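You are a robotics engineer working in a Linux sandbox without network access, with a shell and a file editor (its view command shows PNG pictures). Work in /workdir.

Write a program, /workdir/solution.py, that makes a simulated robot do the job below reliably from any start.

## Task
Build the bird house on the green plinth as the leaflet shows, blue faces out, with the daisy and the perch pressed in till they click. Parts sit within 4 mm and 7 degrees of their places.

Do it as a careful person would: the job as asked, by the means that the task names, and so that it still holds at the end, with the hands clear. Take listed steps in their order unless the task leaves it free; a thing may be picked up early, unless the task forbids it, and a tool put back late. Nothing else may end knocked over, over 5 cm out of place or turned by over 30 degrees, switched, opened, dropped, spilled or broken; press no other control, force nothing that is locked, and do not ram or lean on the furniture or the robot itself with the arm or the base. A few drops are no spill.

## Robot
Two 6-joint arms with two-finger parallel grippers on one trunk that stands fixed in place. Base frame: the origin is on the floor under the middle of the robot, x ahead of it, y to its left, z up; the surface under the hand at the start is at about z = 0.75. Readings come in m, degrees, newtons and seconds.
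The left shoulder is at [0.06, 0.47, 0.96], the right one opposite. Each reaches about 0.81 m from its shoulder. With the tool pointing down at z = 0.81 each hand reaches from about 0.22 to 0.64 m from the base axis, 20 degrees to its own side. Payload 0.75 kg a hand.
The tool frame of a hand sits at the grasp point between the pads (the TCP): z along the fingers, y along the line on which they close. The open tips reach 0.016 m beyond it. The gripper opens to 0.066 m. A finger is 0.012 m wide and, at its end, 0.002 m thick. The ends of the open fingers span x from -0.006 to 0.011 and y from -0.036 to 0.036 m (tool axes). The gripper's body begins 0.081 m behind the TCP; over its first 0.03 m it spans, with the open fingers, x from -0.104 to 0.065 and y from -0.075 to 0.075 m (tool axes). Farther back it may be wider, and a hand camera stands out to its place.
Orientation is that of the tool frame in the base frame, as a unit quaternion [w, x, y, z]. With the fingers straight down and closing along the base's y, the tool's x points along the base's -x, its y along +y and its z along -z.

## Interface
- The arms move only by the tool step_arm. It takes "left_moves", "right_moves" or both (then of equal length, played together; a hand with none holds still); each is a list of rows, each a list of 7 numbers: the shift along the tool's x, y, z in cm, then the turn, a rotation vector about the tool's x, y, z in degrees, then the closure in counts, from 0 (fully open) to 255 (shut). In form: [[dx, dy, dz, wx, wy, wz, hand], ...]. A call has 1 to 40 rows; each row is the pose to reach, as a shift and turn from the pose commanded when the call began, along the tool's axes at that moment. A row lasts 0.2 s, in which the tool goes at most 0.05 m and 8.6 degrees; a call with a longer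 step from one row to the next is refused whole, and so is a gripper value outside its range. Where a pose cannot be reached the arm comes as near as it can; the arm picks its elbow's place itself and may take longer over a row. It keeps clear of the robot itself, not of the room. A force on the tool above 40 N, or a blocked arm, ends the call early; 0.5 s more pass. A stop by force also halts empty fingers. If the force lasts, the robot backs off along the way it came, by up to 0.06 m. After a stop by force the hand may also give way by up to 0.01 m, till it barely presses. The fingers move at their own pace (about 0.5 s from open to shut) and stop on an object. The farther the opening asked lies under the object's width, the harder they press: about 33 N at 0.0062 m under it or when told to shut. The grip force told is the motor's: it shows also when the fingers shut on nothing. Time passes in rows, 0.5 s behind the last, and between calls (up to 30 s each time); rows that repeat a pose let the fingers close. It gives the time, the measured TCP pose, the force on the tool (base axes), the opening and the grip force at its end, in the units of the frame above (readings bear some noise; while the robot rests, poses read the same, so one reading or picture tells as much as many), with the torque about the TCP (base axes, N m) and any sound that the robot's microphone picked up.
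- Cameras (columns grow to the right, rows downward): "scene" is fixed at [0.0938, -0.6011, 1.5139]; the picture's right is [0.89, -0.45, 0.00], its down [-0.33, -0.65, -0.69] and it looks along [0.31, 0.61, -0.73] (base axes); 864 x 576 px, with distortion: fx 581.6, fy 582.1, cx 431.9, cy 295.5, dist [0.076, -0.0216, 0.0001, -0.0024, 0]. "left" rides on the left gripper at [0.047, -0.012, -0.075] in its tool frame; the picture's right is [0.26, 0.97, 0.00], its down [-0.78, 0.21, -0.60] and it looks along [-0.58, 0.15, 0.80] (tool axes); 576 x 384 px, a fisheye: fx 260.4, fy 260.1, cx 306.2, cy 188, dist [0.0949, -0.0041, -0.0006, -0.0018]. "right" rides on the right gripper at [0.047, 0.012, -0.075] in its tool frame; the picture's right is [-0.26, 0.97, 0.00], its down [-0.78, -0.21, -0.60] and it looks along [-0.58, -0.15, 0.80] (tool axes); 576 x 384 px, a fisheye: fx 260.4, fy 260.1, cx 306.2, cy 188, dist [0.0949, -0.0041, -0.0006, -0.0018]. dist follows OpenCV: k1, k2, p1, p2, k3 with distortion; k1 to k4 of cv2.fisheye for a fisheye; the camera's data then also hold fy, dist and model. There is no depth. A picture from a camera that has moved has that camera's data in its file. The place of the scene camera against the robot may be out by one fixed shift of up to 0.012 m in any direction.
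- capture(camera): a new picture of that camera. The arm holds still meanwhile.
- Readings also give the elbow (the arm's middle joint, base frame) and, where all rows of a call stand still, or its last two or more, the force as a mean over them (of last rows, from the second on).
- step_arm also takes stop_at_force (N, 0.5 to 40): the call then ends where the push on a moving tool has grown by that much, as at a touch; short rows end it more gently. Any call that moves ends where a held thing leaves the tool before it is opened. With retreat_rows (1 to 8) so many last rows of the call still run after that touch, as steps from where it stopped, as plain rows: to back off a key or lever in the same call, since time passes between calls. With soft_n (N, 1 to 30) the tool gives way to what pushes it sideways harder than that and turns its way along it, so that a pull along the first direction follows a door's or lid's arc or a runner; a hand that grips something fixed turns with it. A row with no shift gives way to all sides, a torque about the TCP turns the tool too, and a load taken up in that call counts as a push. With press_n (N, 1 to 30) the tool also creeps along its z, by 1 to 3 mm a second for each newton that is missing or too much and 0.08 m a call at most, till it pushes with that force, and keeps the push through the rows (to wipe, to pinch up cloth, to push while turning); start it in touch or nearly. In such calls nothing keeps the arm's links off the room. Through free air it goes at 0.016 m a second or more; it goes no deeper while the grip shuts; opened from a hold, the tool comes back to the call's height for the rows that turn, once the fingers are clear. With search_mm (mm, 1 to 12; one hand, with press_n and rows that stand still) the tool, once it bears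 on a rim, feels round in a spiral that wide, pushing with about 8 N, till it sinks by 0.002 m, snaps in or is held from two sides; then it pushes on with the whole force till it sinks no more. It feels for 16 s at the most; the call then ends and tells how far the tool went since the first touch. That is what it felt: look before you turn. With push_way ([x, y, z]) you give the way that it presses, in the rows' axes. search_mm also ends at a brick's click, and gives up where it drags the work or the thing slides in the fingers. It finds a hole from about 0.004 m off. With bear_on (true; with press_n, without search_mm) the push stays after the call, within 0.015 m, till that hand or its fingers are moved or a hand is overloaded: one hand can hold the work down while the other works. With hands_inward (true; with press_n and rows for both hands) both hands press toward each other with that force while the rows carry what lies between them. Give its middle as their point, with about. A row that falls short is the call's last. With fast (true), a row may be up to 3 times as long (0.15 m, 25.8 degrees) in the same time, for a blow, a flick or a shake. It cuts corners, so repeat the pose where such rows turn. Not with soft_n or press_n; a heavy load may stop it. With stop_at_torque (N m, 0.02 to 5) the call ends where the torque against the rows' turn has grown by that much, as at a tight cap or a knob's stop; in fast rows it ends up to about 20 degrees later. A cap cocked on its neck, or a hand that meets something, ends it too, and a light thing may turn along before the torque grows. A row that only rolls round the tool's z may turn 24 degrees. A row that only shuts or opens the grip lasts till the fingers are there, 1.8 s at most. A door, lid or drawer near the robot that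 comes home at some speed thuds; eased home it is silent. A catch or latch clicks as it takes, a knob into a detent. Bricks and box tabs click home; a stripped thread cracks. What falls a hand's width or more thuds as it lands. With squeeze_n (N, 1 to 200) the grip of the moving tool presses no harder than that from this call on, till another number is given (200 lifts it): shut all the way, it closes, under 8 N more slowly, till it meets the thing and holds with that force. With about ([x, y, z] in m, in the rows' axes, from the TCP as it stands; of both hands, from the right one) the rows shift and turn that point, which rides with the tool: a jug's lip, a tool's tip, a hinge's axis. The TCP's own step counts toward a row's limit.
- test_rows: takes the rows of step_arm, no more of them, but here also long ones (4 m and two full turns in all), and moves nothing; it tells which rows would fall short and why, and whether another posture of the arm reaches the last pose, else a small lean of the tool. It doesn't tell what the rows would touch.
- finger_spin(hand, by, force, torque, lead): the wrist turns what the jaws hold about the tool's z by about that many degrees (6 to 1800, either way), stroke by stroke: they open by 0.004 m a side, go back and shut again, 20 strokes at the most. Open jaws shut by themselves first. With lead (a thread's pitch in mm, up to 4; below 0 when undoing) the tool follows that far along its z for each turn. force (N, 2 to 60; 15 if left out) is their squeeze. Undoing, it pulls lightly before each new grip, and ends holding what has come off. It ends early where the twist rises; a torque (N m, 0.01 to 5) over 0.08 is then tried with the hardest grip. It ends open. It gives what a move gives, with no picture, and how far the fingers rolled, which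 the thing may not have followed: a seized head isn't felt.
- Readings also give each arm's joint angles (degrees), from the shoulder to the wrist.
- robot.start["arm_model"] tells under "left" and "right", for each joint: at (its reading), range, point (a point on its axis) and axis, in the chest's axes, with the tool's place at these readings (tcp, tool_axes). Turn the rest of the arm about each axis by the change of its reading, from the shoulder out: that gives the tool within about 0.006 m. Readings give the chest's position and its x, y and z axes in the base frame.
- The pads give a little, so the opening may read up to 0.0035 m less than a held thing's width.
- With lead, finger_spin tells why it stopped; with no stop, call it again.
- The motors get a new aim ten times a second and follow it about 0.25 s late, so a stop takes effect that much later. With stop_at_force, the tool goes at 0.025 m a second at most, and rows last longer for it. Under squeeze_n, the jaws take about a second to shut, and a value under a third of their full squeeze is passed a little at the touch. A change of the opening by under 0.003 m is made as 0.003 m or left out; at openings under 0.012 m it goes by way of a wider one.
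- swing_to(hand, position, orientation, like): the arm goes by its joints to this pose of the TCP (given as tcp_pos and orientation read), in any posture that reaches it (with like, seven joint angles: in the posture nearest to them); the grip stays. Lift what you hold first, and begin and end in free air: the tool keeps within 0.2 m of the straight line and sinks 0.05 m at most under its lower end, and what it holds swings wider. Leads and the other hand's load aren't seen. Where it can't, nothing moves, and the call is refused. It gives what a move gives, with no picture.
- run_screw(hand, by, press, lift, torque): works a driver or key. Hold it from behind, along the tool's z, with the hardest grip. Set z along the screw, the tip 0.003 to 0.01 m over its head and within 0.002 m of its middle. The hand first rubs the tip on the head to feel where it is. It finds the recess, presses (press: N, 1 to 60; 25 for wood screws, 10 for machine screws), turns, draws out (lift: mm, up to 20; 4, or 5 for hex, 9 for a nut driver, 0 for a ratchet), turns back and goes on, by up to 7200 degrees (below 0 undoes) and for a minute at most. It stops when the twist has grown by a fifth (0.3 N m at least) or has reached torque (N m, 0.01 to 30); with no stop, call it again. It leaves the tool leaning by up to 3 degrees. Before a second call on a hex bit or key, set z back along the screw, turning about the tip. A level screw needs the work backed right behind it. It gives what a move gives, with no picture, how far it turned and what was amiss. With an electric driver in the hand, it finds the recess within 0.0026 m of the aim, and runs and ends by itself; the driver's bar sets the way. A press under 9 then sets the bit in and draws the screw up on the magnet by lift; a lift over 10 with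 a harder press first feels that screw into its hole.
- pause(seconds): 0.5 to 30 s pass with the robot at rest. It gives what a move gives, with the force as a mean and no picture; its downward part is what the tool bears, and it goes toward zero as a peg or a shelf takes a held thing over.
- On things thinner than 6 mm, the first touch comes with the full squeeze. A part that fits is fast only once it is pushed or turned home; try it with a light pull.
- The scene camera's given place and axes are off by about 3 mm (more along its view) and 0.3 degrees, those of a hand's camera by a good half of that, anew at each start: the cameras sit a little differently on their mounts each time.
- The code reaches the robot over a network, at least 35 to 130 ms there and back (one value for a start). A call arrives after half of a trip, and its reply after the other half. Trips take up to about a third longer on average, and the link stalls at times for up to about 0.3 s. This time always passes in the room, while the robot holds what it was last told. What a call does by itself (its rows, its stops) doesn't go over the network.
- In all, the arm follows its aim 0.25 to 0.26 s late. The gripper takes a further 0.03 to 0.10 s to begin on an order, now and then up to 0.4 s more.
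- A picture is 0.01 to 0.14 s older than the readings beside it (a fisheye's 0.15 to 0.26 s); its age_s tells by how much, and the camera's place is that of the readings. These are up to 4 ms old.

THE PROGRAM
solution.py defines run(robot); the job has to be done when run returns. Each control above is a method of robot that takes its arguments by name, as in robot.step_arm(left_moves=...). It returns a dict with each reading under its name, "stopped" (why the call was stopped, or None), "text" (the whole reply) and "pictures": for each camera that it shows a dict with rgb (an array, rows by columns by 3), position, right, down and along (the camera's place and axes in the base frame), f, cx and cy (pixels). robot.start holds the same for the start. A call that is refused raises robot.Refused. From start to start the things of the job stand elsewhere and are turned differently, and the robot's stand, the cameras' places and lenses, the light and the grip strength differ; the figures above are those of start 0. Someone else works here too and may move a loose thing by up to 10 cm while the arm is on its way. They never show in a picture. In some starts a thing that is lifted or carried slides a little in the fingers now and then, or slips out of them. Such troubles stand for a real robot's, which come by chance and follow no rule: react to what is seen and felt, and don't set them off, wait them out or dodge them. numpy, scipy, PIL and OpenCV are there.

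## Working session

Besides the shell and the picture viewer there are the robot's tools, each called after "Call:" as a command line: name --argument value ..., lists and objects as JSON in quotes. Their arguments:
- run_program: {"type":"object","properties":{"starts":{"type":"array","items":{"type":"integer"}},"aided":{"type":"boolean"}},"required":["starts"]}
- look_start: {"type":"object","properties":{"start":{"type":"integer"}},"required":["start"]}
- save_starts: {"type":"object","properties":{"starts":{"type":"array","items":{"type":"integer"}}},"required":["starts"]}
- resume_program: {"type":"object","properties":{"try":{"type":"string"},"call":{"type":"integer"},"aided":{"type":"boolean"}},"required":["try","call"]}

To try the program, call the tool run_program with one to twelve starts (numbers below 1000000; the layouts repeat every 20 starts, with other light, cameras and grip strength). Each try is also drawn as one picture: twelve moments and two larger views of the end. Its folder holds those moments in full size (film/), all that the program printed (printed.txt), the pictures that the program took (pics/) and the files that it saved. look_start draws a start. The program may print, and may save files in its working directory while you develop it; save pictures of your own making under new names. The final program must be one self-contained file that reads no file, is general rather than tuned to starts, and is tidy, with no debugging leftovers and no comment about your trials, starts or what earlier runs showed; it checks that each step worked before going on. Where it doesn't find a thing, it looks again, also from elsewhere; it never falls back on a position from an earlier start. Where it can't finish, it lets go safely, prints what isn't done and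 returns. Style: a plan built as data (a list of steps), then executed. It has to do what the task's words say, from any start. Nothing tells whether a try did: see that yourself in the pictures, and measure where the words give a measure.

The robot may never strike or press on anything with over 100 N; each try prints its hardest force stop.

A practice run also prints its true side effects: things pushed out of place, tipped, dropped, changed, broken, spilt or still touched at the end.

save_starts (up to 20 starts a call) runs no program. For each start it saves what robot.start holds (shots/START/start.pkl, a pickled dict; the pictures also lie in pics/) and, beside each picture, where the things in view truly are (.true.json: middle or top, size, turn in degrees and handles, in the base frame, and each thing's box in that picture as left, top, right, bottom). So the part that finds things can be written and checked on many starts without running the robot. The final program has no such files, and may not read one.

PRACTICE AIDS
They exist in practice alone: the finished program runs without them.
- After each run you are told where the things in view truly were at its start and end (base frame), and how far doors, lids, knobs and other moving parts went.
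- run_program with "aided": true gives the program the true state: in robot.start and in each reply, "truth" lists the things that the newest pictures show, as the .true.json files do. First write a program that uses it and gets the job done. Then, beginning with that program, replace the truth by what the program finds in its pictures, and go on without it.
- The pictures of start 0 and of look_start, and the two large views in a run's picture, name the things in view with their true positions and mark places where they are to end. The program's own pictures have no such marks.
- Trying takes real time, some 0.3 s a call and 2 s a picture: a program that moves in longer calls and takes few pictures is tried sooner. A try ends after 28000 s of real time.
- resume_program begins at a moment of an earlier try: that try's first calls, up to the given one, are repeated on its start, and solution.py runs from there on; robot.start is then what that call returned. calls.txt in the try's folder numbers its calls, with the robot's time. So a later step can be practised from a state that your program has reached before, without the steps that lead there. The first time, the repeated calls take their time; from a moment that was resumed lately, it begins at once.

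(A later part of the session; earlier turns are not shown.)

```bash
cd /workdir; cat src/76_grips*; diff -r tmp/src_2000 src
```

```text
# ------------------------------------------------------------------------------------ choosing grips

STANDOFFS = np.array([0.045, 0.06, 0.075, 0.09])
BRUSH = -2 * MM
# Costs: of passing a part to the other hand, and of trying again by a grip that has failed.
HAND_OVER, SETBACK = 3.0, 4.0
SNAPPING = ("perch", "daisy")
TIP = np.array([4, 0, 11]) * MM
NOTCH = turn(Z, 22.5 * DEG)[:3, 0]
HALVES = QUARTERS[::2]
SYMMETRIES = {"fence": HALVES, "roof": HALVES,
              "daisy": turn(Z, np.arange(8) * 45 * DEG), "perch": turn(Z, np.arange(24) * 15 * DEG)}


@dataclass
class Grip:
    """A hand's pose in a part's frame and the part's width there, or a stack of such.

    With the opening the fingers clear the part, and backed by the standoff they are free of it.
    """
    pose: np.ndarray
    width: np.ndarray
    opening: np.ndarray
    standoff: np.ndarray
    cost: np.ndarray

    def __getitem__(self, index):
        return Grip(*(field[index] for field in vars(self).values()))

    def backed(self, way):
        return self.pose @ shift(np.multiply.outer(way, -Z))

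    def alike(self, kind):
        """The grips that a part's symmetry makes of this one, along a last axis."""
        poses = SYMMETRIES.get(kind, SAME[None]) @ self.pose[..., None, :, :]
        return Grip(poses, *(np.multiply.outer(v, np.ones(poses.shape[-3])) for v in list(vars(self).values())[1:]))


def pinches(width, closing, approach, points, leans, cost=0.0, pad=PAD, slack=14):
    """The fields of the grips that put the pads on points (mm), leaning about the line on which they close."""
    found = []
    for point, lean, y in product(points, leans, (closing, -closing)):
        z = turn(closing, lean * DEG)[:3, :3] @ approach
        T = pose(np.c_[np.cross(y, z), y, z], np.array(point) * MM) @ shift(-pad)
        found.append((T, width * MM, min((width + slack) * MM, WIDEST), STANDOFFS[0], cost))
    return found


def stacked(found):
    return Grip(*map(np.array, zip(*found)))


def workable(kind, found):
    """The grips in which only the pads come near the part: a row for each, with those that are alike."""
    grips, part = stacked(found), [(SHAPES[kind], SAME)]

    def finger_gaps(way):
        hands, across = grips.backed(way), np.outer(grips.opening / 2, Y)
        return clearance([(finger, hands @ shift(side * across)) for finger, side in zip(FINGERS, (1, -1))], part)

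    grips.standoff = STANDOFFS[sum(finger_gaps(way) < 12 * MM for way in STANDOFFS[:-1])]
    palms = [(draw_palm(side), grips.pose) for side in (1, -1)]
    return grips[(finger_gaps(0) > 1.5 * MM) & (clearance(palms, part) > 6 * MM)].alike(kind)


def panel_grips(top, sides):
    """A panel may slide down in the fingers, so a grip from the top is the better the deeper it is."""
    found = [grip for deeper, cost in ((0, 2.0), (8, 0.8), (16, 0))
             for grip in pinches(6, Y, -Z, [(x, 0, z - deeper) for x, z in top], range(-75, 76, 15), cost)]
    for side in (1, -1):
        found += pinches(6, Y, -side * X, [(side * x, 0, z) for x, z in sides], range(-40, 41, 20), 0.5)
    return found


GABLE_GRIPS = panel_grips([(0, 130), (22, 114), (-22, 114)], [(28, 40), (28, 70)])
GRIPS = {kind: workable(kind, found) for kind, found in {
    "post": [grip for axis in (X, Y) for z, cost in ((50, 0), (75, 0.1), (88, 0.6), (100, 2))
             for grip in pinches(22, axis, -Z, [(0, 0, z)], range(-105, 106, 15), cost)],
    "wall": panel_grips([(0, 80), (18, 82), (-18, 82)], [(28, 35), (28, 60)]),
    "plain gable": GABLE_GRIPS,
    "drilled gable": GABLE_GRIPS,
    "fence": pinches(60, X, -Z, [(0, 0, 44)], range(-90, 91, 10))[::2]
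             + pinches(6, Y, -Z, [(-8, 0, 46), (8, 0, 46)], range(-70, 71, 10), 3, slack=10)[::2]
             + pinches(6, Y, -Z, [(-24, 0, 46), (24, 0, 46)], range(-70, 71, 10), 5, slack=10)[::2]
             + pinches(6, Y, -X, [(20, 0, 12)], (0, 30, 60, 90), 1, slack=10)
             + pinches(60, X, Y, [(0, -2.5, z) for z in (10, 28, 46)], (-10, 0, 10), 2, TIP),
    "daisy": pinches(49, NOTCH, -Z, [(0, 0, 14.5)], range(-60, 61, 10), 0, TIP, 12)[::2]
             + pinches(49, NOTCH, Z, [(0, 0, 7.5)], (-20, 0, 20), 0, TIP, 12)[::2],
    "perch": pinches(11.2, X, -Z, [(0, 0, 18), (0, 0, 27)], range(-120, -39, 10), 0, TIP, 8)
             + pinches(16, X, -Z, [(0, 0, 42)], range(-120, 1, 15), 6, TIP, 7)
             + pinches(49, Z, -Y, [(0, 0, 24.5)], [0], 1.5, TIP, 8),
    "roof": [grip for y, cost in ((0, 0), (18, 0.6), (36, 2))
             for grip in pinches(14, X, -Z, [(0, y, 84)], range(-75, 76, 15), cost, TIP)]
            + [grip for x, y, cost in ((64, 0, 4), (64, 30, 5), (64, -30, 5), (64, 58, 8), (64, -58, 8),
                                       (45, 56, 8), (45, -56, 8))
               for grip in pinches(5, unit(X + Z), unit(Z - X), [(x, y, 78.5 - x)], range(-135, 136, 15), cost)],
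}.items()}


def rising(T, *heights):
    """A part's poses as it moves along its own z."""
    return T @ shift(np.outer(heights, Z))


def lifting(part):
    return shift(np.outer([0.002, 0.03], Z)) @ part.pose()


def holding_costs(fixtures, arm, grips, track):
    """What it costs to take or leave a part at the first pose of a track, and to move it along the track."""
    flat = grips[grips.width > 0]
    coming = [track[0] @ flat.backed(way) for way in (flat.standoff, flat.standoff / 2)]
    joints = arm.linkage.solve(np.array([*coming, *(T @ flat.pose for T in track)]))
    steps = np.nan_to_num(np.abs(np.diff(joints, axis=0)), nan=np.pi).max((0, 2))
    costs = np.where(steps < 50 * DEG, strain(joints).max(0) + 2 * steps, np.inf)
    gaps = np.full(len(costs), FAR)
    for stage in np.roll(joints, -2, 0):
        able = np.nonzero(np.isfinite(costs) & (gaps > BRUSH))[0]
        gaps[able] = np.minimum(gaps[able], Passage(arm, fixtures, flat.opening[able]).gaps(stage[able]))
    tightness = 4 * np.exp(-gaps.clip(BRUSH) / 0.004) + 2 * np.exp(-gaps.clip(BRUSH) / 0.0012)
    return np.where(gaps > BRUSH, costs + tightness, np.inf).reshape(grips.width.shape)


def taking_costs(giver, given, taker, grips, needs):
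    """What it costs to take a part out of a hand by each grip, added to the needs of its row. Dear rows come last."""
    held = [giver.linkage.hand_pieces(given.backed(way), given.opening) for way in (0, 0.02)]
    cheap = needs < needs.min() + 4
    for rows in (cheap, ~cheap & np.isfinite(needs)):
        gaps = np.where(rows[:, None], FAR, 0 * grips.width)
        for share, pieces in ((0, held[0]), (0.4, held[0]), (1, held[0]), (0, held[1])):
            able = gaps > 4 * MM
            hands = taker.linkage.hand_pieces(grips[able].backed(share * grips.standoff[able]), grips.opening[able])
            gaps[able] = np.minimum(gaps[able], clearance(hands, pieces, 4 * MM))
        if (gaps > 4 * MM).any():
            break
    return HAND_OVER + needs[:, None] + np.where(gaps > 4 * MM, 6 * np.exp(-gaps.clip(0) / 0.008), np.inf)


def meeting(scene, part, arms, grips):
    """The cost and pose of a part in the air where two arms can have it by their grips."""
    dice, count = scene.dice, 6000
    places = dice.uniform([0.32, -0.15, 0.9], [0.48, 0.15, 1.15], (count, 3))
    poses = pose(Rotation.random(count, dice).as_matrix(), places) @ shift(-part.shape.middle)
    joints = np.array([[arm.linkage.solve(poses @ grip.backed(way)) for way in (0, grip.standoff)]
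                       for arm, grip in zip(arms, grips)])
    steps = np.nan_to_num(np.abs(joints[:, 0] - joints[:, 1]), nan=np.pi).max((0, 2))
    costs = strain(joints).max(1).sum(0) + np.where(steps < 30 * DEG, 2 * steps, np.inf)
    costs += 4 * (places[:, 2] - 1) + 8 * part.shape.size * (1 - poses[:, 2, 2])
    best, fixtures = np.argsort(costs)[:min(40, np.isfinite(costs).sum())], scene.fixtures(part)
    for arm, grip, stages in zip(arms, grips, joints):
        room = Passage(arm, fixtures, grip.opening, (part.shape, inverse(grip.pose)))
        for stage in stages:
            best = best[room.gaps(stage[best]) > 0.022]
    return (costs[best[0]], poses[best[0]]) if len(best) else (np.inf, None)


@dataclass
class Way:
    """How a part gets to its seat: one arm holds it so, and may have to pass it to the other."""
    cost: float
    part: Thing = None
    arm: Arm = None
    grip: Grip = None
    next_grip: Grip = None
    meeting: np.ndarray = None
    symmetry: np.ndarray = None


def cheaper(*ways):
    return min(ways, key=lambda way: way.cost)


def fitting_costs(scene, arm, part, grips, track):
    """What it costs to fit a part by each grip. The palm should give loose things a wide berth.

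    A push fit needs more room, and an arm that pushes along its reach.
    """
    loose = [(thing.shape, thing.pose()) for thing in scene.things
             if thing.known and thing.parent is scene.table and thing is not part and not scene.riders(thing)]
    berth = clearance([(arm.linkage.palm, (track[0] @ grips.pose).reshape(-1, 4, 4))], loose).reshape(grips.cost.shape)
    costs = holding_costs(scene.fixtures(part), arm, grips, track) + grips.cost + 4 * (1 - berth / FAR) ** 4
    reach = unit((track[0, :3, 3] - arm.linkage.shoulder) * [1, 1, 0])
    return 2 * costs + 12 * (1 + reach @ track[0, :3, 2]) ** 2 if part.kind in SNAPPING else costs


def seating_needs(scene, part, track):
    """For each arm, the cost of fitting a part by each row of its grips."""
    return {arm: fitting_costs(scene, arm, part, GRIPS[part.kind], track).min(1) for arm in scene.arms}


def passing(scene, offers, needs, best):
    """The best of a given way and those that go on from offers by a hand-over. Needs are as from seating_needs."""
    for rank, offer in enumerate(sorted(offers, key=lambda offer: offer.cost + needs[scene.other(offer.arm)].min())):
        grips, taker = GRIPS[offer.part.kind], scene.other(offer.arm)
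        if offer.cost + HAND_OVER + needs[taker].min() >= best.cost - 1.5 - rank / 20:
            break
        costs = offer.cost + taking_costs(offer.arm, offer.grip, taker, grips, needs[taker])
        for index in np.c_[np.unravel_index(np.argsort(costs, None)[:8], costs.shape)]:
            cost, grip = costs[tuple(index)], grips[tuple(index)]
            if cost < best.cost - 1:
                awkward, T = meeting(scene, offer.part, (offer.arm, taker), (offer.grip, grip))
                best = cheaper(best, replace(offer, cost=cost + awkward / 2, next_grip=grip, meeting=T))
    return best


def with_hand_overs(scene, offers, needs, best):
    """The best of a given way, those with one hand-over, and those where the other hand gives the part back."""
    best = passing(scene, offers, needs, best)
    if offers and best.cost > cheaper(*offers).cost + 3 * HAND_OVER + 3:
        grips, arm = GRIPS[offers[0].part.kind], cheaper(*offers).arm
        helper = scene.other(arm)
        back = [taking_costs(helper, grips[row, 0], arm, grips, needs[arm]).min() for row in range(len(grips.width))]
        best = passing(scene, offers, {arm: needs[arm] + np.inf, helper: back + grips.cost[:, 0] / 2 + 1}, best)
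    return best


def way_from_hand(scene, arm, track):
    """The best way for a held part to get to the seat where a track begins."""
    part = arm.load
    offer = Way(0, part, arm, replace(arm.grip, pose=inverse(part.local)))
    alike = offer.grip.alike(part.kind)
    costs = fitting_costs(scene, arm, part, alike, track)
    direct = replace(offer, cost=costs.min(), symmetry=alike.pose[costs.argmin()] @ part.local)
    if direct.cost < 3 * HAND_OVER:
        return direct
    return with_hand_overs(scene, [offer], seating_needs(scene, part, track), direct)


def way_from_table(scene, parts, track):
    """The best way for one of several like parts to get to the seat where a track begins."""
    grips, best, offers = GRIPS[parts[0].kind], Way(np.inf), []
    needs = seating_needs(scene, parts[0], track)
    for part, arm in product(parts, scene.arms):
        costs = holding_costs(scene.fixtures(part), arm, grips, lifting(part))
        for index in zip(*np.nonzero(np.isfinite(costs))):
            best = cheaper(best, Way(costs[index] + needs[arm][index[0]], part, arm, grips[index]))
            offers.append(Way(costs[index] + grips.cost[index] / 2, part, arm, grips[index]))
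    return with_hand_overs(scene, offers, needs, best)
diff -r tmp/src_2000/76_grips.py src/76_grips.py
67c67,69
<     found = pinches(6, Y, -Z, top, range(-75, 76, 15))
---
>     """A panel may slide down in the fingers, so a grip from the top is the better the deeper it is."""
>     found = [grip for deeper, cost in ((0, 2.0), (8, 0.8), (16, 0))
>              for grip in pinches(6, Y, -Z, [(x, 0, z - deeper) for x, z in top], range(-75, 76, 15), cost)]
73c75
< GABLE_GRIPS = panel_grips([(0, 0, 132), (22, 0, 112), (-22, 0, 112)], [(28, 40), (28, 70)])
---
> GABLE_GRIPS = panel_grips([(0, 130), (22, 114), (-22, 114)], [(28, 40), (28, 70)])
75c77
<     "post": [grip for axis in (X, Y) for z, cost in ((50, 0), (75, 0.1), (100, 0.6))
---
>     "post": [grip for axis in (X, Y) for z, cost in ((50, 0), (75, 0.1), (88, 0.6), (100, 2))
77c79
<     "wall": panel_grips([(0, 0, 80), (18, 0, 82), (-18, 0, 82)], [(28, 35), (28, 60)]),
---
>     "wall": panel_grips([(0, 80), (18, 82), (-18, 82)], [(28, 35), (28, 60)]),
diff -r tmp/src_2000/82_pressing.py src/82_pressing.py
25c25
<         costs = holding_costs(scene.fixtures(gable), holder, grips, gable.pose()[None]) + grips.cost
---
>         costs = holding_costs(scene.fixtures(gable), holder, grips, gable.pose()[None])
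```

```bash
cd /workdir; cat src/80_fitting*; cat src/82_pressing*
```

```text
# ------------------------------------------------------------------------------------ fitting parts
# The arms are less exact than the fits. So a part goes in tilted, one corner first: that corner is
# pushed into the opening's corner, and the part is then wiggled upright.

@dataclass
class Fit:
    """How a kind of part enters its opening. Pairs are along the part's x and y, in millimetres and degrees."""
    depth: float
    corner: tuple
    tilt: tuple
    inset: tuple
    sink: float
    wiggle: float
    sideways: float = 1.0
    grooved: bool = False


FITS = {
    "post": Fit(20, (11, 11), (8, 8), (3.5, 3.5), 2.6, 2),
    "wall": Fit(95, (43, 3), (0, 12), (0, 2.2), 1.0, 1, grooved=True),
    "plain gable": Fit(95, (43, 3), (3, 12), (1, 2.2), 1.0, 1, grooved=True),
    "drilled gable": Fit(95, (43, 3), (3, 12), (1, 2.2), 1.0, 1, grooved=True),
    "fence": Fit(20, (30, 3), (5, 12), (3, 2.2), 0.9, 1.5),
    "perch": Fit(5, (2.8, 2.8), (9, 9), (2.7, 2.7), 3, 3, 2),
    "daisy": Fit(5, (9.2, 9.2), (5, 5), (2.7, 2.7), 3.5, 3, 2),
    "roof": Fit(6, (50, 50), (0, 0), (0, 0), 5, 0.5),
}


def measure(scene, arm, seat, part):
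    """Looks anew at the house, a seat's base and a part, with both cameras."""
    plinth, = scene.all("plinth")
    for thing in [plinth, *(thing for thing in scene.things if thing.parent is plinth)]:
        thing.sink_back()
        thing.unsettle()
    if part is arm.load:
        part.unsettle(np.clip(length(part.local[:3, 3] - PAD) / 0.05, 0.3, 1))
    photos = scene.observe(scene.arms, [seat.base, part])
    for things in ([seat.base, *scene.riders(seat.base)], [part]):
        if not shown(photos, *things):
            raise Missing(things[0])


@dataclass
class Seat:
    """Where a part belongs on another thing."""
    base: Thing
    local: np.ndarray

    def pose(self):
        return self.base.pose() @ self.local

    def error(self, part):
        """How far a part's middle is from its place here, and by what angle it is turned."""
        T = self.pose()
        if part.kind in SNAPPING:
            return apart(T, part.pose())[0], length(T[:3, 2] - part.pose()[:3, 2])
        ways, angles = apart(T @ SYMMETRIES.get(part.kind, SAME[None]), part.pose(), part.shape.middle)
        return ways[angles.argmin()], angles.min()

    def withdraw(self, arm):
        """Draws a held part straight back if it is in this seat or close before it."""
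        place, clear = (inverse(self.pose()) @ arm.load.pose())[:3, 3], FITS[arm.load.kind].depth * MM + 0.025
        if length(place[:2]) < 0.02 and -0.02 < place[2] < clear - 0.005:
            arm.move(shift((clear - place[2]) * self.pose()[:3, 2]) @ arm.hand.pose(), 0.008)


class Entry:
    """The way of a held part into its seat, by one of its corners. Heights count from the seat."""

    def __init__(self, arm, seat, sides):
        self.arm, self.part, self.seat = arm, arm.load, seat
        self.fit = fit = FITS[self.part.kind]
        self.sides, self.rim = np.array([*sides, 0]), fit.depth * MM
        self.corner, self.inset = (self.sides * [*pair, 0] * MM for pair in (fit.corner, fit.inset))
        self.tilt = self.sides * [*fit.tilt, 0] * DEG
        # Posts give way to a push along a panel, and its far edge would then miss its groove.
        self.firm = Y if fit.grooved else X + Y

    def target(self, height, tilt=0.0, inset=0.0, yaw=0.0):
        return (self.seat.pose() @ shift(height * Z - inset * self.inset)
                @ turn(np.cross(Z, tilt * self.tilt), 1, self.corner) @ turn(Z, yaw * DEG, self.corner))

    def heights(self):
        """How high the leading corner and the opposite one are."""
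        return carry(inverse(self.target(0)) @ self.part.pose(), np.array([self.corner, -self.corner]))[:, 2]

    def offset(self):
        """How far the part's end is off the opening's axis."""
        return length((inverse(self.target(0)) @ self.part.pose())[:2, 3])

    def inside(self):
        return self.heights().max() < self.rim - 1.5 * MM and self.offset() < (8 if self.fit.grooved else 6) * MM

    def joints(self, poses):
        return self.arm.linkage.solve(np.array(poses) @ inverse(self.part.local))

    def postures(self):
        return self.joints([self.target(self.rim + 0.015, 1, 1), self.target(self.rim, 1),
                            self.target(self.rim), self.target(self.rim / 2), self.target(0)])

    def press(self, poses, sideways, down):
        force = self.firm * np.sign(self.tilt) * sideways - down * Z
        self.arm.press(poses, self.target(0)[:3, :3] @ force)

    def wiggle(self, start, end, tilts, sideways, down):
        yaws = self.fit.wiggle * np.array([0.5, 1, 0.5, -0.3, -1, -0.5, 0.3, 0])
        heights, tilts = np.linspace(start, end, 9)[1:], np.linspace(*tilts, 9)[1:]
        poses = [self.target(h, tilt * self.firm, 0, yaw) for h, tilt, yaw in zip(heights, tilts, yaws)]
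        self.press(poses, sideways, down)

    def hover(self):
        arm, grip = self.arm, inverse(self.part.local)
        if self.heights().min() < self.rim + 3 * MM:
            rise = self.target(0)[:3, 2] * (self.rim + 6 * MM - self.heights().min())
            arm.move(shift(rise) @ arm.hand.pose(), 0.005)
        corner, = carry(self.part.local, self.corner[None])
        arm.move(self.target(self.rim + 4 * MM, 1, 1) @ grip, 0.005, 1.2 * MM, corner)

    def enter(self):
        floor = self.rim - self.fit.sink * MM
        for down in (1, 3, 5):
            self.press(between(self.part.pose(), self.target(floor, 1, 1), 3), 0, down)
            if self.heights()[0] < floor + 0.6 * MM:
                break
        if self.fit.grooved:
            self.press(between(self.part.pose(), self.target(floor, Y, Y - X), 4), 0, 1)
        for tilts in ((1, 1), (1, 0.66), (0.66, 0.33), (0.33, 0), (0, 0)):
            floor = max(0, min(floor, self.heights()[0] - MM))
            self.wiggle(floor, floor, tilts, self.fit.sideways, 1)

    def rock(self):
        """Leans a panel to and fro with its posts, so that an edge that rides on a groove's lip drops in."""
        height = self.heights().mean()
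        leans = np.array([1, 2, 3, 3, 2, 0.5, -1, -2, -3, -3, -2, -1, 0]) * DEG
        self.press([self.target(height) @ turn(X, lean, -(height + 0.012) * Z) for lean in leans], 0, 0)

    def push_down(self, end):
        stalls = 0
        while self.heights()[0] > end + 0.8 * MM and stalls < 3:
            height = self.heights()[0]
            step = min(height - end, np.clip(0.7 * (self.rim - height), 0.003, 0.012))
            if stalls:
                self.wiggle(height, height - min(step, 0.003), (0, 0), 0, 1 + 3 * stalls)
            else:
                self.press([self.target(h) for h in np.linspace(height, height - step, 4)[1:]], 0, 2)
            stalls = stalls + 1 if height - self.heights()[0] < 0.3 * min(step, 0.004) else 0

    def push_home(self):
        if self.fit.grooved:
            self.push_down(0.038)
            self.rock()
        self.push_down(0)
        self.arm.ease()


def entries(scene, arm, seat):
    """The ways by which the held part can go in, the handiest first.

    A round part leads with its upper rim: the gable then rides up on it and centres itself.
    """
    options = [(sides, 0) for sides in product((1, -1), repeat=2)]
    if arm.load.kind in SNAPPING:
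        up = np.arctan2(*seat.pose()[2, 1::-1]) / DEG
        angles = np.array([0, 20, -20, 60, -60, 120, -120, 180])
        options = zip(arc(0, 0, np.sqrt(2), up + angles), np.abs(angles) / 30)
    room, ways = Passage(arm, scene.fixtures(), arm.opening), []
    for sides, cost in options:
        postures = (way := Entry(arm, seat, sides)).postures()
        tightness = 4 * np.exp(-room.gaps(postures[:2]).min().clip(-0.1) / 0.004)
        ways.append((cost + strain(postures).max() + tightness, way))
    ways.sort(key=lambda way: way[0])
    if ways[0][0] > 50:
        raise Trouble(f"the {arm.load.kind} cannot be tilted over its place")
    return [way for cost, way in ways if cost < ways[0][0] + 1.5]


def approach(scene, entry):
    """Brings the held part before its opening."""
    if entry.offset() > 0.012 or entry.heights().min() > entry.rim + 0.03:
        scene.go(entry.arm, entry.joints([entry.target(entry.rim + 0.02, 1, 1)])[0])


def swept(ways):
    """The room that the working arm needs for these entries."""
    arm = ways[0].arm
    room = [piece for way in ways for joints in way.postures()
            for piece in arm.linkage.pieces(joints, arm.grip.opening)[:5]]
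    return room + [(arm.load.shape, ways[0].target(height)) for height in (0, ways[0].rim + 0.015)]


def watch(scene, ways, before):
    """Brings the free hand's camera to the opening, out of the working arm's way, and looks."""
    entry, arm = ways[0], ways[0].arm
    corners = level(rectangle(0, 0, *np.multiply(entry.fit.corner, 2) + 2), -1) * MM
    places = carry(np.array([entry.target(entry.rim + 3 * MM), entry.part.pose()]), corners).reshape(-1, 3)
    watcher, distance = scene.other(arm), 0.11 + 2 * length(entry.corner)
    before.append(scene.face(watcher, places.mean(0), distance, [entry.part], before, places, swept(ways), steep=0))
    measure(scene, arm, entry.seat, entry.part)


def insert(scene, arm, seat):
    """Works the held part into its seat on the plinth.

    A part that sticks deep in is let go, to be taken anew: a pull on it would lift the house.
    """
    before = []
    arm.load.homes.append(seat)
    approach(scene, entries(scene, arm, seat)[0])
    for attempt in range(10):
        if attempt % 3 == 0:
            watch(scene, entries(scene, arm, seat), before)
        ways = entries(scene, arm, seat)
        entry = ways[attempt % len(ways)]
        stuck = entry.inside() and attempt and attempt % 2 == 0
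        if stuck and entry.heights().max() < entry.rim - 0.025:
            return
        if stuck or not entry.inside():
            entry.hover()
            entry.enter()
            arm.ease()
            measure(scene, arm, seat, arm.load)
        if entry.inside():
            entry.push_home()
            measure(scene, arm, seat, arm.load)
            if max(entry.heights().mean(), entry.offset()) < (3.8 if attempt else 3) * MM:
                return
    raise Trouble(f"the {arm.load.kind} does not go in")


def leave(scene, arm, seat):
    """Lets go of a part in its seat, and sees that it stays."""
    part = arm.load
    M = inverse(seat.pose()) @ part.pose()
    spin, fall = (heading(M), 0) if part.kind in SNAPPING else (0, max(M[2, 3] - 2 * MM, 0) / 2)
    doubt = spread([0.5, 0.5, 0.5 + fall / MM], [0.7, 0.7, 3 if spin else 0.7])
    part.put(seat.base, seat.pose() @ shift(fall * Z) @ turn(Z, spin), doubt)
    part.rest = seat.local
    let_go(arm)
    measure(scene, arm, seat, part)
# ---------------------------------------------------------------------------------------- push fits
# The house is too light to stand against the push. So the free hand takes a gable by its top, bears
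# down on it and pushes back.

PUSHES = range(6, 31, 3)


def counter(push):
    """The force of the steadying hand against a push."""
    return -24 * Z - 0.45 * push


def steadying(scene, ways):
    """A gable, and a grip by which the free hand can hold it while the other works on these entries.

    The robot keeps the arms' commands apart, and these lie well beyond the hands when they push.
    """
    arm, holder, hole = ways[0].arm, scene.other(ways[0].arm), ways[0].target(0)
    push, joints = -24 * hole[:3, 2], ways[0].joints([hole])[0]
    give = arm.give(joints, push, hole[:3, 3])
    reserved = [piece for share in (0, 0.5, 1) for piece in arm.linkage.pieces(joints + share * give, arm.opening)[:5]]
    needed, options = swept(ways), []
    for gable in scene.all("drilled gable") + scene.all("plain gable"):
        grips = GRIPS[gable.kind]
        costs = holding_costs(scene.fixtures(gable), holder, grips, gable.pose()[None])
        for index in zip(*np.nonzero(np.isfinite(costs))):
            grip = grips[index]
            hands = gable.pose() @ rising(grip.pose, 0, -grip.standoff)
            joints = holder.linkage.solve(hands)
            pushing = joints[0] + holder.give(joints[0], counter(push), hands[0, :3, 3])
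            if Passage(holder, needed, grip.opening).gaps(joints).min() > 0.01:
                gap = Passage(holder, reserved, grip.width).gaps(np.array([joints[0], pushing])).min()
                options.append((costs[index] + 6 * np.exp(-gap / 0.012), gable, grip))
    if not options:
        raise Trouble(f"the {holder.name} hand finds no place to hold the house")
    return min(options, key=lambda option: option[0])[1:]


def press_home(scene, entry):
    """Pushes harder step by step, till the part clicks or skids."""
    arm, holder, heard = entry.arm, scene.other(entry.arm), scene.clicks
    way, start = -entry.target(0)[:3, 2], entry.part.pose()

    def push(force):
        holder.bear(counter(force * way))
        arm.press([entry.part.pose() @ shift(-MM * Z)] * 2, force * way)

    for force in PUSHES:
        push(force)
        moved = (inverse(start) @ entry.part.pose())[:3, 3]
        if scene.clicks > heard or moved[2] < -0.022 or length(moved[:2]) > 0.005:
            break
    push(force / 3)


def try_entry(scene, entry):
    """Brings the part into its hole and presses, while the other hand holds the house."""
    arm, holder, (plinth,) = entry.arm, scene.other(entry.arm), scene.all("plinth")
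    holder.bear(counter(-PUSHES[0] * entry.target(0)[:3, 2]))
    measure(scene, arm, entry.seat, entry.part)
    stand, heard = holder.hand.pose() @ shift(PAD), scene.clicks
    with suppress(Trouble):
        entry.hover()
        entry.enter()
        if scene.clicks == heard and entry.offset() < 6 * MM:
            press_home(scene, entry)
    arm.ease()
    slid = (holder.hand.pose() @ shift(PAD) - stand)[:3, 3] * [1, 1, 0]
    plinth.put(scene.table, shift(slid) @ plinth.pose(), SLIDE)


def press_in(scene, arm, seat):
    """Presses the held part into its hole in the gable till it is heard to click."""
    before, heard = [], scene.clicks
    approach(scene, entries(scene, arm, seat)[0])
    for _ in range(2):
        for _ in range(2):
            watch(scene, entries(scene, arm, seat), before)
        ways = entries(scene, arm, seat)
        ways[0].hover()
        pinch(scene, scene.other(arm), *steadying(scene, ways))
        for entry in (ways * 3)[:3]:
            if scene.clicks == heard:
                try_entry(scene, entry)
        let_go(scene.other(arm))
        if scene.clicks > heard:
            return
    raise Trouble(f"the {arm.load.kind} does not click in")
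```

```bash
cd /workdir; cat src/90_plan* src/85_recovery*; cat tmp/g.sh; cat tmp/sum.py
```

```text
# ------------------------------------------------------------------------------------------ the job

@dataclass(eq=False)
class Chore:
    """A step that prepares the work."""
    name: str
    work: object

    def holds(self, scene):
        return True

    def do(self, scene):
        self.work(scene)


@dataclass(eq=False)
class Mount:
    """A step that brings a part of some kind to its place on a base, by some way of fitting."""
    kind: str
    base: str
    place: np.ndarray
    fitting: object

    @property
    def name(self):
        return f"fit a {self.kind} to the {self.base}"

    def seat(self, scene):
        return Seat(scene.all(self.base)[0], self.place)

    def occupant(self, scene, way, angle):
        """The part that is in the seat, within a distance and an angle."""
        seat = self.seat(scene)
        parts = [part for part in scene.all(self.kind) if part.known and part.parent is seat.base]
        return next((part for part in parts if np.less(seat.error(part), (way, angle)).all()), None)

    def holds(self, scene):
        return self.occupant(scene, 3.2 * MM, 5.5 * DEG) is not None

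    def fetch(self, scene, seat):
        """Gets a part into the hand that will fit it. One that is partly in its seat is taken there."""
        depth, grips = FITS[self.kind].depth * MM, GRIPS[self.kind]
        track, part = rising(seat.pose(), 0, depth / 2, depth + 0.012), self.occupant(scene, depth + 0.01, 12 * DEG)
        if part and not scene.holder():
            costs = grips.cost + [holding_costs(scene.fixtures(part), arm, grips, part.pose()[None])
                                  for arm in scene.arms]
            side, *index = np.unravel_index(costs.argmin(), costs.shape)
            if costs.min() == np.inf:
                raise Trouble(f"no hand can get at the {self.kind}")
            take(scene, scene.arms[side], part, grips[tuple(index)])
        elif not scene.holder():
            fitted = [step.occupant(scene, 0.02, 12 * DEG) for step in PLAN if isinstance(step, Mount)]
            loose = [part for part in scene.all(self.kind) if part.known and part not in fitted]
            if not loose:
                raise Trouble(f"the {self.kind} is lost")
            way = way_from_table(scene, loose, track)
            if way.part is None:
                raise Trouble(f"no hand can take the {self.kind}")
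            pick_up(scene, way)
        for _ in range(5):
            way = way_from_hand(scene, scene.holder(), track)
            if way.cost == np.inf:
                break
            if way.next_grip is None:
                return way
            seat.withdraw(way.arm)
            hand_over(scene, way)
        raise Trouble(f"the hands find no grip that suits the {self.kind}")

    def do(self, scene):
        seat, part = self.seat(scene), self.occupant(scene, 0.02, 12 * DEG)
        if part and is_there(scene, part) and (self.holds(scene) or self.kind in SNAPPING):
            return
        way = self.fetch(scene, seat)
        seat.local = seat.local @ way.symmetry
        way.arm.grip.cost += SETBACK
        self.fitting(scene, way.arm, seat)
        leave(scene, way.arm, seat)


PLAN = [
    Chore("find the parts", survey),
    Chore("turn the plinth", turn_plinth),
    *(Mount(kind, "plinth", place, insert) for kind, place in FRAMEWORK),
    Mount("perch", "drilled gable", PERCH_HOLE, press_in),
    Mount("daisy", "drilled gable", DAISY_HOLE, press_in),
    *(Mount("fence", "plinth", place, insert) for place in FENCE_SEATS),
    Mount("roof", "plinth", at(0, 15, 108.5), insert),
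]
TRIES = 6


def execute(scene, done):
    """Works through the plan. A step is tried anew if it fails, or if its part is later seen out of place."""
    tries, step = dict.fromkeys(PLAN, 0), None
    while left := [step for step in PLAN if step not in done or (tries[step] < TRIES and not step.holds(scene))]:
        step = step if step and scene.holder() else left[0]
        if tries[step] == TRIES:
            return
        tries[step] += 1
        try:
            if not scene.holder():
                review(scene)
            step.do(scene)
            done.add(step)
        except MISHAPS as trouble:
            print(f"{step.name}: {trouble}")
            for _ in range(3):
                try:
                    recover(scene, trouble)
                    break
                except MISHAPS as again:
                    print(f"while recovering: {again}")


def run(robot):
    scene, done = Scene(robot), set()
    try:
        execute(scene, done)
    finally:
        stand_back(scene)
    left = [step.name for step in PLAN if step not in done or not step.holds(scene)]
    print(f"Not done: {'; '.join(left)}." if left else "The bird house is built.")
# ------------------------------------------------------------------------------------ after a mishap

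def is_there(scene, thing):
    """Whether a thing shows near its place, seen from several sides."""
    thing.agreement = 1.0
    thing.unsettle(2)
    photos = look_round(scene, thing.middle(), 0.12 + 1.5 * thing.shape.size, 3, [thing], doubtful=[thing])
    return sum(photo.shows(thing) for photo in photos) >= 2


def hunt(scene, thing, centre, reach):
    """Searches for a thing, with all that sits in it, and keeps the arms above wherever it may be."""
    riders = scene.riders(thing)
    laden = thing.shape.joined([(rider.shape, inverse(thing.pose()) @ rider.pose()) for rider in riders])
    side = 2 * (reach + thing.shape.size) / MM
    room = Shape(500).block(rectangle(*centre[:2] / MM, side, side), 0, 10 + laden.skin[:, 2].max() / MM).done()
    scene.unseen = [(room, scene.table.pose())]
    for rider in riders:
        rider.known = False
    try:
        locate(scene, thing, centre, reach, shape=laden)
    finally:
        scene.unseen = []
    for rider in riders:
        rider.known = True


def find_again(scene, thing):
    """Finds a thing that has dropped, or that has been moved, alone or with what it sits in."""
    if thing.known:
        if is_there(scene, thing):
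            return
        for base in thing.bases()[:1]:
            if not is_there(scene, base):
                hunt(scene, base, base.middle(), 0.13)
            if is_there(scene, thing) or thing.kind in SNAPPING:
                return
    while thing.homes:
        home, last = thing.homes.pop(), thing.pose()
        thing.put(home.base, home.pose(), spread(1, 2))
        if is_there(scene, thing):
            return
        thing.put(scene.table, last, spread(1, 1))
    hunt(scene, thing, thing.middle(), max(0.13, thing.middle()[2] - TABLE_HEIGHT))


def review(scene):
    """Looks again for the loose things that the latest pictures do not bear out."""
    for thing in scene.things:
        if thing.known and thing.parent is scene.table and thing.agreement < 0.5:
            find_again(scene, thing)


def recover(scene, trouble):
    """Frees the hands of what they should not hold, and finds what has moved or fallen."""
    lost = [trouble.thing] if isinstance(trouble, Missing) else []
    for arm in scene.arms:
        if arm.load and arm.empty():
            lose(scene, arm)
        elif arm.load in lost:
            check_hold(scene, arm)
        elif arm.grip and not arm.load:
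            let_go(arm)
    for thing in dict.fromkeys(lost + [thing for thing in scene.things if thing.parent and not thing.known]):
        if all(thing is not arm.load for arm in scene.arms):
            find_again(scene, thing)


def put_down(scene, arm):
    """Lowers a held part till it touches: where it was taken from if that can be reached, else on a free spot."""
    part = arm.load
    ways = ground(scene, part, WORKPLACE, (0.15, 0.45), 0.03) - foot(part.shape, part.pose())
    poses = np.r_[[part.homes[0].pose()], shift(ways[np.argsort(length(ways))]) @ part.pose()]
    joints = arm.linkage.solve(shift(0.035 * Z) @ poses @ inverse(part.local))
    scene.park(scene.other(arm))
    scene.go(arm, joints[np.isfinite(strain(joints)) & (scene.passage(arm).gaps(joints) > 3 * MM)][0])
    arm.send(arm.line(shift(-0.04 * Z) @ arm.hand.pose()), stop_at_force=8)


def stand_back(scene):
    """Puts down what is still held, and draws both hands away."""
    for arm in sorted(scene.arms, key=lambda arm: arm.load is not None):
        with suppress(*MISHAPS):
            if arm.load:
                put_down(scene, arm)
        with suppress(*MISHAPS):
            if arm.grip:
                let_go(arm)
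    for arm in scene.arms * 2:
        with suppress(*MISHAPS):
            scene.park(arm)
g () { python3 - "$@" <<'P'
import sys,re
f,a,b=sys.argv[1:4]; n=0
for l in open(f'/workdir/runs/{f}/out.txt'):
    m=re.search(r'\[(\d+)\]',l); n=int(m[1]) if m else n
    if int(a)<=n<=int(b) and ' pic' not in l and 'way_from' not in l: print(re.sub(r' +',' ',l.rstrip()).replace('[ ','[')[:140])
P
}
h () 
{ 
    awk -v a=$2 -v b=$3 '{ if (match($0,/\[[0-9]+\]/)) n=substr($0,RSTART+1,RLENGTH-2)+0; if (n>=a && n<=b) print }' runs/$1/out.txt | grep -v " pic \|   seen\|   hover\|   enter\|   rock\|   push_home\|   F " | sed 's/  */ /g;s/\[ /[/g' | cut -c1-130
}
import sys,glob,re
# sum.py RUN : one compact line per step
for d in sorted(glob.glob(f'/workdir/runs/{sys.argv[1]}*')):
    try: L=open(d+'/out.txt').read().split('\n')
    except OSError: continue
    out=[]; notes=[]; cur=None; t=''
    for l in L:
        m=re.match(r'=== \[(\d+)\] (\d+)s step (\d+) (?:fit a )?(\w+)',l)
        if m: cur=[f'{m[4][:2]}{m[3]}@{m[1]}',0,0,'']; out.append(cur); t=m[2]
        elif cur is None: continue
        elif ' hover ' in l: cur[1]+=1
        elif 'hand_over (' in l: cur[3]+='>'
        elif 'OFF' in l: cur[3]+='OFF'
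        elif l.startswith('!!!') or 'TRUTH' in l and 'grooved' not in l or 'failed' in l and 'pick_up' not in l or 'thud' in l: notes.append(l.strip()[:110])
        elif l.startswith('LEFT'): notes.append(l)
    print(d.split('/')[-1],f'{t}s',' '.join(c[0]+(f'x{c[1]}' if c[1]>1 else '')+c[3] for c in out[1:]))
    for n in notes[:int(sys.argv[2]) if sys.argv[2:] else 8]: print('    ',n)
    p=open(d+'/printed.txt').read() if glob.glob(d+'/printed.txt') else ''
    if 'Traceback' in p: print(p[-500:])
```

```bash
cd /workdir; sleep 200; cat tmp/s_a.txt | cut -c1-200 | tail -50; echo ----; cat tmp/s_b.txt | cut -c1-200 | tail -50
```

```text
5018 L18 perch moved 69,65 (0.371 -0.103 -28) p75/30 p75/30 p75/30 p75/15 w66/30 w35/50 wa> wa> wa> p114/30 d114/45 ok 69s
5000 L0  (0.367 +0.050 -18) p75/15 p75/15 p75/0 p75/0 w64/0 w64/30 p114/15 d114/15 ok 48s 
      7:HIT left post -4 push_down<push_home<insert 
      7:HIT left post -5 push_down<push_home<insert
5015 L15 daisy moved 25,2 (0.375 +0.054 -18) p75/15 p75/15 p75/0 p75/0 w64/0 w64/30 p114/15 d114/15 ok 48s 
      7:HIT left post -6 push_down<push_home<insert
5013 L13  (0.376 +0.122 -20) p75/15 p75/0 p75/0 p75/15 w64/0 w64/30 p114/15 d114/15 ok 47s
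----
5004 L4  (0.374 -0.107 -28) p75/30 p75/15 p75/30 p75/15 w66/30 w35/50 wa> p114/30 d114/45 ok 56s
5006 L6  (0.402 -0.036 -7) p88/45 p75/15 p75/15 p75/15 w66/15 w64/30 wa> wa> p114/30 d114/45 ok 60s
5019 L19 plinth moved 28,8 (0.417 +0.136 -46) p75/15 p75/15 p75/0 p75/15 w64/0 w64/30 p114/15 d114/15 ok 45s 
      7:HIT left post -4 push_down<push_home<insert
5003 L3 perch moved -54,79 (0.405 +0.038 -17) p75/15 p75/15 p75/15 p75/0 w64/0 w64/30 p114/15 d114/30 ok 50s 
      7:HIT left post -5 push_down<push_home<insert
```

```bash
cd /workdir; cat dev/stress.py; cat src/50_linkage* | sed -n 1,110p
```

```text
"""stress.py SEED0 SEED1: whole plan on a kinematic stand-in from saved after-survey states, with noise. Finds planning dead ends."""
import sys,re,time,os; sys.path[:0]=['/workdir/dev','/workdir/tmp']; os.chdir('/workdir')
from ov import *
import core, traceback
from types import SimpleNamespace as NS
RUNS={}
for run in sorted(glob.glob('runs/04[689]_*')+glob.glob('runs/0[5-9][0-9]_*')):
    if glob.glob(run+'/state0.pkl'):
        m=re.search(r'=== \[(\d+)\] \d+s step 1 ',open(run+'/out.txt').read())
        if m: RUNS.setdefault(int(run.split('start')[1])%20,[]).append((run,int(m[1])))
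LOG=[]; G=NS(step='',rng=None,calls=0,verbose=False)
def note(*a):
    LOG.append(f'{G.step}:'+' '.join(map(str,a)))
    if G.verbose: print(LOG[-1],flush=True)
def who():
    f=sys._getframe(2); out=[]
    while f and len(out)<3:
        if f.f_code.co_name not in('follow','send','move','go','f','<lambda>','press','wiggle'): out.append(f.f_code.co_name)
        f=f.f_back
    return '<'.join(out)
def setq(s,q):
    s.command=s.linkage.tool(q); r=q+SAG_PER_TORQUE*s.linkage.weight(q)-s.trim; s.reading=s.linkage.tool(r); s.linkage.note(s.reading)
def send(s,aims,**o):
    aims=np.array(aims); G.calls+=1
    if not np.isfinite(aims).all(): raise Trouble(f'the {s.name} arm does not reach that far')
    q0=s.joints(); setq(s,aims[-1])
    s.opening=float(s.grip.width-PAD_GIVE) if s.grip and s.closure==255 else WIDEST*(1-s.closure/255)
    true=aims+(s.joints()-aims[-1]); sc=s.scene
    if length(true[-1]-q0)>.3*DEG:
        over=np.maximum(LOWEST-true,true-HIGHEST).max(0)/DEG
        if over.max()>6: note('RANGE',s.name,who(),over.argmax(),round(over.max()))
        o_=sc.other(s); hp=s.linkage.pieces(true,np.full(len(true),s.opening))[:5]; near=s.hand.pose()[:3,3]
        for name,obs in [(t.kind,[(t.shape,t.pose())]) for t in sc.things if t.known and t is not s.load and t is not G.held.get(s)]+[('trunk',[(TRUNK,SAME)]),('arm',o_.pieces()),('table',[(TABLE,sc.table.pose())])]:
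            g=clearance(hp,obs,-FAR).min()
            if g<-4*MM: note('HIT',s.name,name,round(g*1e3),who())
Arm.send=send; Arm.anchor=lambda s:setattr(s,'adrift',False); Scene.call=lambda *a,**k:None
fo=Arm.follow; Arm.follow=lambda s,j,push=0.,relax=True: fo(s,j,0.,True)
Arm.bear=lambda s,f:None
def observe(sc,arms,doubtful=()):
    out=[]
    for arm in arms:
        p=Photo(sc,arm,arm.lens); out.append(p)
        for t in {e for d in doubtful for e in(*d.bases(),d)}:
            n=len(arm.lens.outline(t.shape,inverse(arm.camera.pose())@t.pose(),sc.screens(arm,t),2 if t.shape.round else 4)[0])
            p.matches[t]=NS(good=n>=22,edges=n,edge_share=.9) if n>=16 else None
    return out
Scene.observe=observe; core.left_behind=lambda *a:False
def press_home(sc,e): e.arm.move(e.target(0)@inverse(e.part.local)); sc.clicks+=1
core.press_home=press_home
ld=core.load
def load_(arm,part):
    ld(arm,part)
    if part.kind!='plinth':
        e=motion(G.rng.normal(size=6)*spread([1.3,.1,1.2],[.4,1.5,.4])*(3 if G.rng.random()<.04 else 1)); part.local=shift(PAD)@e@shift(-PAD)@part.local
core.load=load_
pi=core.pinch
def pinch_(sc,arm,part,grip): G.held[arm]=part; pi(sc,arm,part,grip)
core.pinch=pinch_
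tp=core.turn_plinth
def turn_(sc):
    tp(sc); pl,=sc.all('plinth'); T=pl.pose(); r=G.rng
    pl.local=inverse(sc.table.pose())@shift([*r.normal(size=2)*.004,0])@T@turn(Z,r.normal(-1.5,2.2)*DEG); T=pl.pose()
    G.stand=f'({T[0,3]:.3f} {T[1,3]:+.3f} {heading(T)/DEG:.0f})'; G.sig.append(G.stand)
PLAN[1].work=turn_
so=core.stroke
def stroke_(sc,pl,tr):
    a,g,part=so(sc,pl,tr)
    if os.environ.get('STROKES'):
        gap=clearance([(pl.shape,shift(4*MM*Z)@part)],[(t.shape,t.pose()) for t in sc.things if t is not pl],-FAR).min()+.0032
        G.sig.append(f'{a.name[0]}{len(part)}/{len(tr)}:g{gap*1e3:.0f}:c{holding_costs(sc.fixtures(pl),a,SOCKET_GRIPS,part).min():.1f}')
    return a,g,part
core.stroke=stroke_
wt=core.way_from_table
def wt_(sc,parts,track):
    w=wt(sc,parts,track)
    if os.environ.get('GRIPS') and w.part and w.part.kind not in SNAPPING: p=carry(w.grip.pose,PAD[None])[0]*1e3; G.sig.append(f'{w.part.kind[0]}{p[2]:.0f}/{np.arccos(-w.grip.pose[2,2])/DEG:.0f}')
    if w.cost>(22 if parts[0].kind in SNAPPING else float(os.environ.get('DEAR',9))): G.sig.append(f'{parts[0].kind[:5]}={w.cost:.0f}')
    return w
core.way_from_table=wt_
ho=core.hand_over
def ho_(sc,w): G.sig.append(w.part.kind[:2]+'>'); ho(sc,w)
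core.hand_over=ho_
for C in (Chore,Mount):
    def do(s,sc,o=C.do):
        G.step=PLAN.index(s)
        try: o(s,sc)
        except Exception as e:
            note('!!!',e if isinstance(e,Trouble) else traceback.format_exc()); G.fails+=1; save(sc,f'tmp/stress/{G.seed}_{G.fails}.pkl')
            if G.fails>3: raise SystemExit
            raise
    C.do=do
core.print=lambda *a:None
def disturb(sc,r):
    for t in sc.all('leaflet'): t.local=t.local@motion(r.normal(size=6)*spread(5,1.5)*[1,1,0,0,0,1])
    if r.random()<.5: return ''
    kind=r.choice(['roof','daisy','perch','perch','left board','plinth']); t,=sc.all(kind); T=t.pose(); riders=sc.riders(t)
    others=[(o.shape,o.pose()) for o in sc.things if o.known and o is not t and o not in riders]
    for _ in range(60):
        a=r.uniform(0,7); d=r.uniform(.025,.1); M=shift([d*np.cos(a),d*np.sin(a),0])@T
        base=[b for b in sc.all('right board') if t.kind in RESTS and b.shape.distance(carry(inverse(b.pose()),t.middle()[None]*[1,1,0]+.755*Z))[0]<0]
        mid=carry(M,t.shape.middle[None])
        if base and base[0].shape.distance(carry(inverse(base[0].pose()),mid*[1,1,0]+.755*Z))[0]>0: continue
        if mid[0,0]>.27+t.shape.size*.4 and clearance([(t.shape,(shift(3*MM*Z)@M)[None])],others,-FAR)[0]>1.5*MM:
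            t.local=inverse(t.parent.pose())@M; return f'{kind} moved {d*np.cos(a)*1e3:.0f},{d*np.sin(a)*1e3:.0f}'
    return ''
if os.environ.get('UPTO'): del PLAN[int(os.environ['UPTO']):]
if os.environ.get('ORDER'): PLAN[2:6]=[PLAN[2+int(c)] for c in os.environ['ORDER']]
def one(seed):
    r=G.rng=np.random.default_rng(seed); G.seed=seed; n=seed%20; run,k=RUNS[n][r.integers(len(RUNS[n]))]
    sc=state(run,k); sc.dice=np.random.default_rng(seed); LOG.clear(); G.fails=0; G.sig=[]; G.held={}; G.calls=0; t0=time.process_time()
    for t in sc.things: t.agreement=1.; t.homes=[]
    for a in sc.arms: a.hand.local=SAME; a.trim=np.zeros(6); setq(a,a.holding(a.linkage.read))
    moved=disturb(sc,r); done={PLAN[0]}
    try: execute(sc,done); G.step='end'; stand_back(sc)
    except SystemExit: pass
    left=[PLAN.index(s) for s in PLAN if s not in done or not s.holds(sc)]
    print(seed,f'L{n}',moved,*G.sig,'FAILED '+str(left) if left else 'ok',f'{time.process_time()-t0:.0f}s',*['\n      '+l for l in list(dict.fromkeys(LOG))[:8]],flush=True)
if __name__=='__main__':
    os.makedirs('tmp/stress',exist_ok=True)
    for seed in map(int,sys.argv[1].split(',')) if ',' in sys.argv[1] else range(int(sys.argv[1]),int(sys.argv[2]),int(sys.argv[3]) if sys.argv[3:] else 1): one(seed)
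# ------------------------------------------------------------------------------ the arms' geometry

UPPER_ARM, FOREARM, HAND = np.array([0.05955, 0, 0.3]), 0.3, 0.1997
JOINT_AXES = np.array([Z, Y, Y, Z, Y, Z])
JOINT_PLACES = np.array([0 * Z, 0 * Z, UPPER_ARM, FOREARM * Z, 0 * Z, HAND * Z])
# The working range keeps off the joints' stops, the stretched elbow and the straight wrist.
LOWEST = np.array([-100, -80, 32, -150, 14, -166]) * DEG
HIGHEST = np.array([100, 62, 165, 150, 119, 166]) * DEG
WIDEST = 0.066


def draw_finger(side):
    """A finger in the tool's frame, with its pad in the plane y = 0."""
    blade = [(16, 0, 8, 0, 2), (6, -5, 11, 0.8, 6.5), (-42, -23, 21, 6, 26), (-56, -24, 21, 7.5, 26)]
    root = [(-37, 0, 22, 5.5, 24), (-46, -24, 29, 6.5, 26), (-56, -24, 27, 7.5, 26), (-74, -20, 21, 7.5, 26)]
    finger = Shape(5)
    for sections in (blade, root):
        finger.solid(np.array([(x, side * y, z) for z, *xy in sections for x, y in product(xy[:2], xy[2:])]))
    return finger.done()


def draw_palm(side):
    palm = Shape(12).block(rectangle(0, 0, 42, 152), -100, -78).block(rectangle(-12, 0, 52, 44), -138, -86)
    return palm.block(rectangle(-72, 0, 72, 44), -143, -96).block(rectangle(44, 15 * side, 44, 24), -95, -71).done()


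FINGERS = draw_finger(1), draw_finger(-1)
WRIST = Shape(18).block(rectangle(0, 0, 58, 58), -22, 66).done()
LOWER_LINK = Shape(22).block(rectangle(0, 0, 60, 64), -30, 300).done()
UPPER_LINK = Shape(30).block(rectangle(15, 0, 100, 80), -100, 330).done()


class Linkage:
    """An arm's kinematics, and how its joints truly stand for what they read."""

    def __init__(self, belief, shoulder):
        self.belief, self.shoulder = belief, np.array(shoulder)
        self.palm = draw_palm(-np.sign(shoulder[1]))
        self.read = np.zeros(6)
        self.errors = np.zeros(12)
        self.index = belief.enlist(self, np.r_[np.full(6, 2.0), 0, 0.1, 0.1, 0.3, 0.3, 0] * DEG)

    def links(self, joints):
        """The frame after each joint; the last is the tool's."""
        T, frames = shift(self.shoulder), []
        for i, (axis, place) in enumerate(zip(JOINT_AXES, JOINT_PLACES)):
            T = T @ shift(place) @ turn(axis, joints[..., i])
            frames.append(T)
        return frames

    def tool(self, joints):
        return self.links(joints)[-1]

    def solve(self, T):
        """The joint angles for tool poses, NaN where the wrist is plainly out of reach."""
        x, y, z = np.moveaxis(T[..., :3, 3] - HAND * T[..., :3, 2] - self.shoulder, -1, 0)
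        upper, kink = length(UPPER_ARM), np.arctan2(UPPER_ARM[0], UPPER_ARM[2])
        cosine = (x * x + y * y + z * z - upper ** 2 - FOREARM ** 2) / (2 * upper * FOREARM)
        bend = np.arccos(np.clip(cosine, -1, 1))
        waist = np.arctan2(y, x)
        lift = np.arctan2(np.hypot(x, y), z) - np.arctan2(FOREARM * np.sin(bend), upper + FOREARM * np.cos(bend))
        W = turn(Y, -lift - bend) @ turn(Z, -waist) @ T
        joints = np.stack([waist, lift - kink, bend + kink, np.arctan2(W[..., 1, 2], W[..., 0, 2]),
                           np.arccos(W[..., 2, 2].clip(-1, 1)), np.arctan2(W[..., 2, 1], -W[..., 2, 0])], -1)
        return np.where((np.abs(cosine) < 1.03)[..., None], joints, np.nan)

    def screws(self, joints):
        """The twist about the base frame's origin that each joint gives, in columns."""
        return np.array([adjoint(T)[:, 3:] @ axis for T, axis in zip(self.links(joints), JOINT_AXES)]).T

    def weight(self, joints):
        """The torque that the arm's weight puts on each joint."""
        frames, torques = self.links(joints), np.zeros(np.shape(joints))
        for link, place, newtons in ((1, UPPER_ARM / 2, 8), (2, FOREARM * Z / 2, 8), (5, -0.11 * Z, 9)):
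            centre = carry(frames[link], place[None])[..., 0, :]
            for i, T in enumerate(frames[:link + 1]):
                moment = np.cross(centre - T[..., :3, 3], -newtons * Z)
                torques[..., i] += (moment * (T[..., :3, :3] @ JOINT_AXES[i])).sum(-1)
        return torques

    def excess(self, joints):
        """How far the joints stand beyond their readings: each has an offset, and bends under weight."""
        return self.errors[:6] + self.errors[6:] * self.weight(joints)

    def note(self, T):
        self.read = self.solve(T)
        self.effects = np.c_[np.eye(6), np.diag(self.weight(self.read))]

    def joints(self):
        return self.read + self.effects @ self.errors

    def pose(self):
        return self.tool(self.joints())

    def jacobian(self):
        rows = np.zeros((6, len(self.belief.covariance)))
        rows[:, self.index] = self.screws(self.joints()) @ self.effects
        return rows

    def correct(self, step):
        self.errors = self.errors + step

    def hand_pieces(self, T, opening):
        return [(self.palm, T)] + [(finger, T @ shift(np.multiply.outer(side * opening / 2, Y)))
                                   for finger, side in zip(FINGERS, (1, -1))]

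    def pieces(self, joints, opening):
        """The arm's shapes with their poses."""
        frames = self.links(joints)
        return self.hand_pieces(frames[5], opening) + [
```

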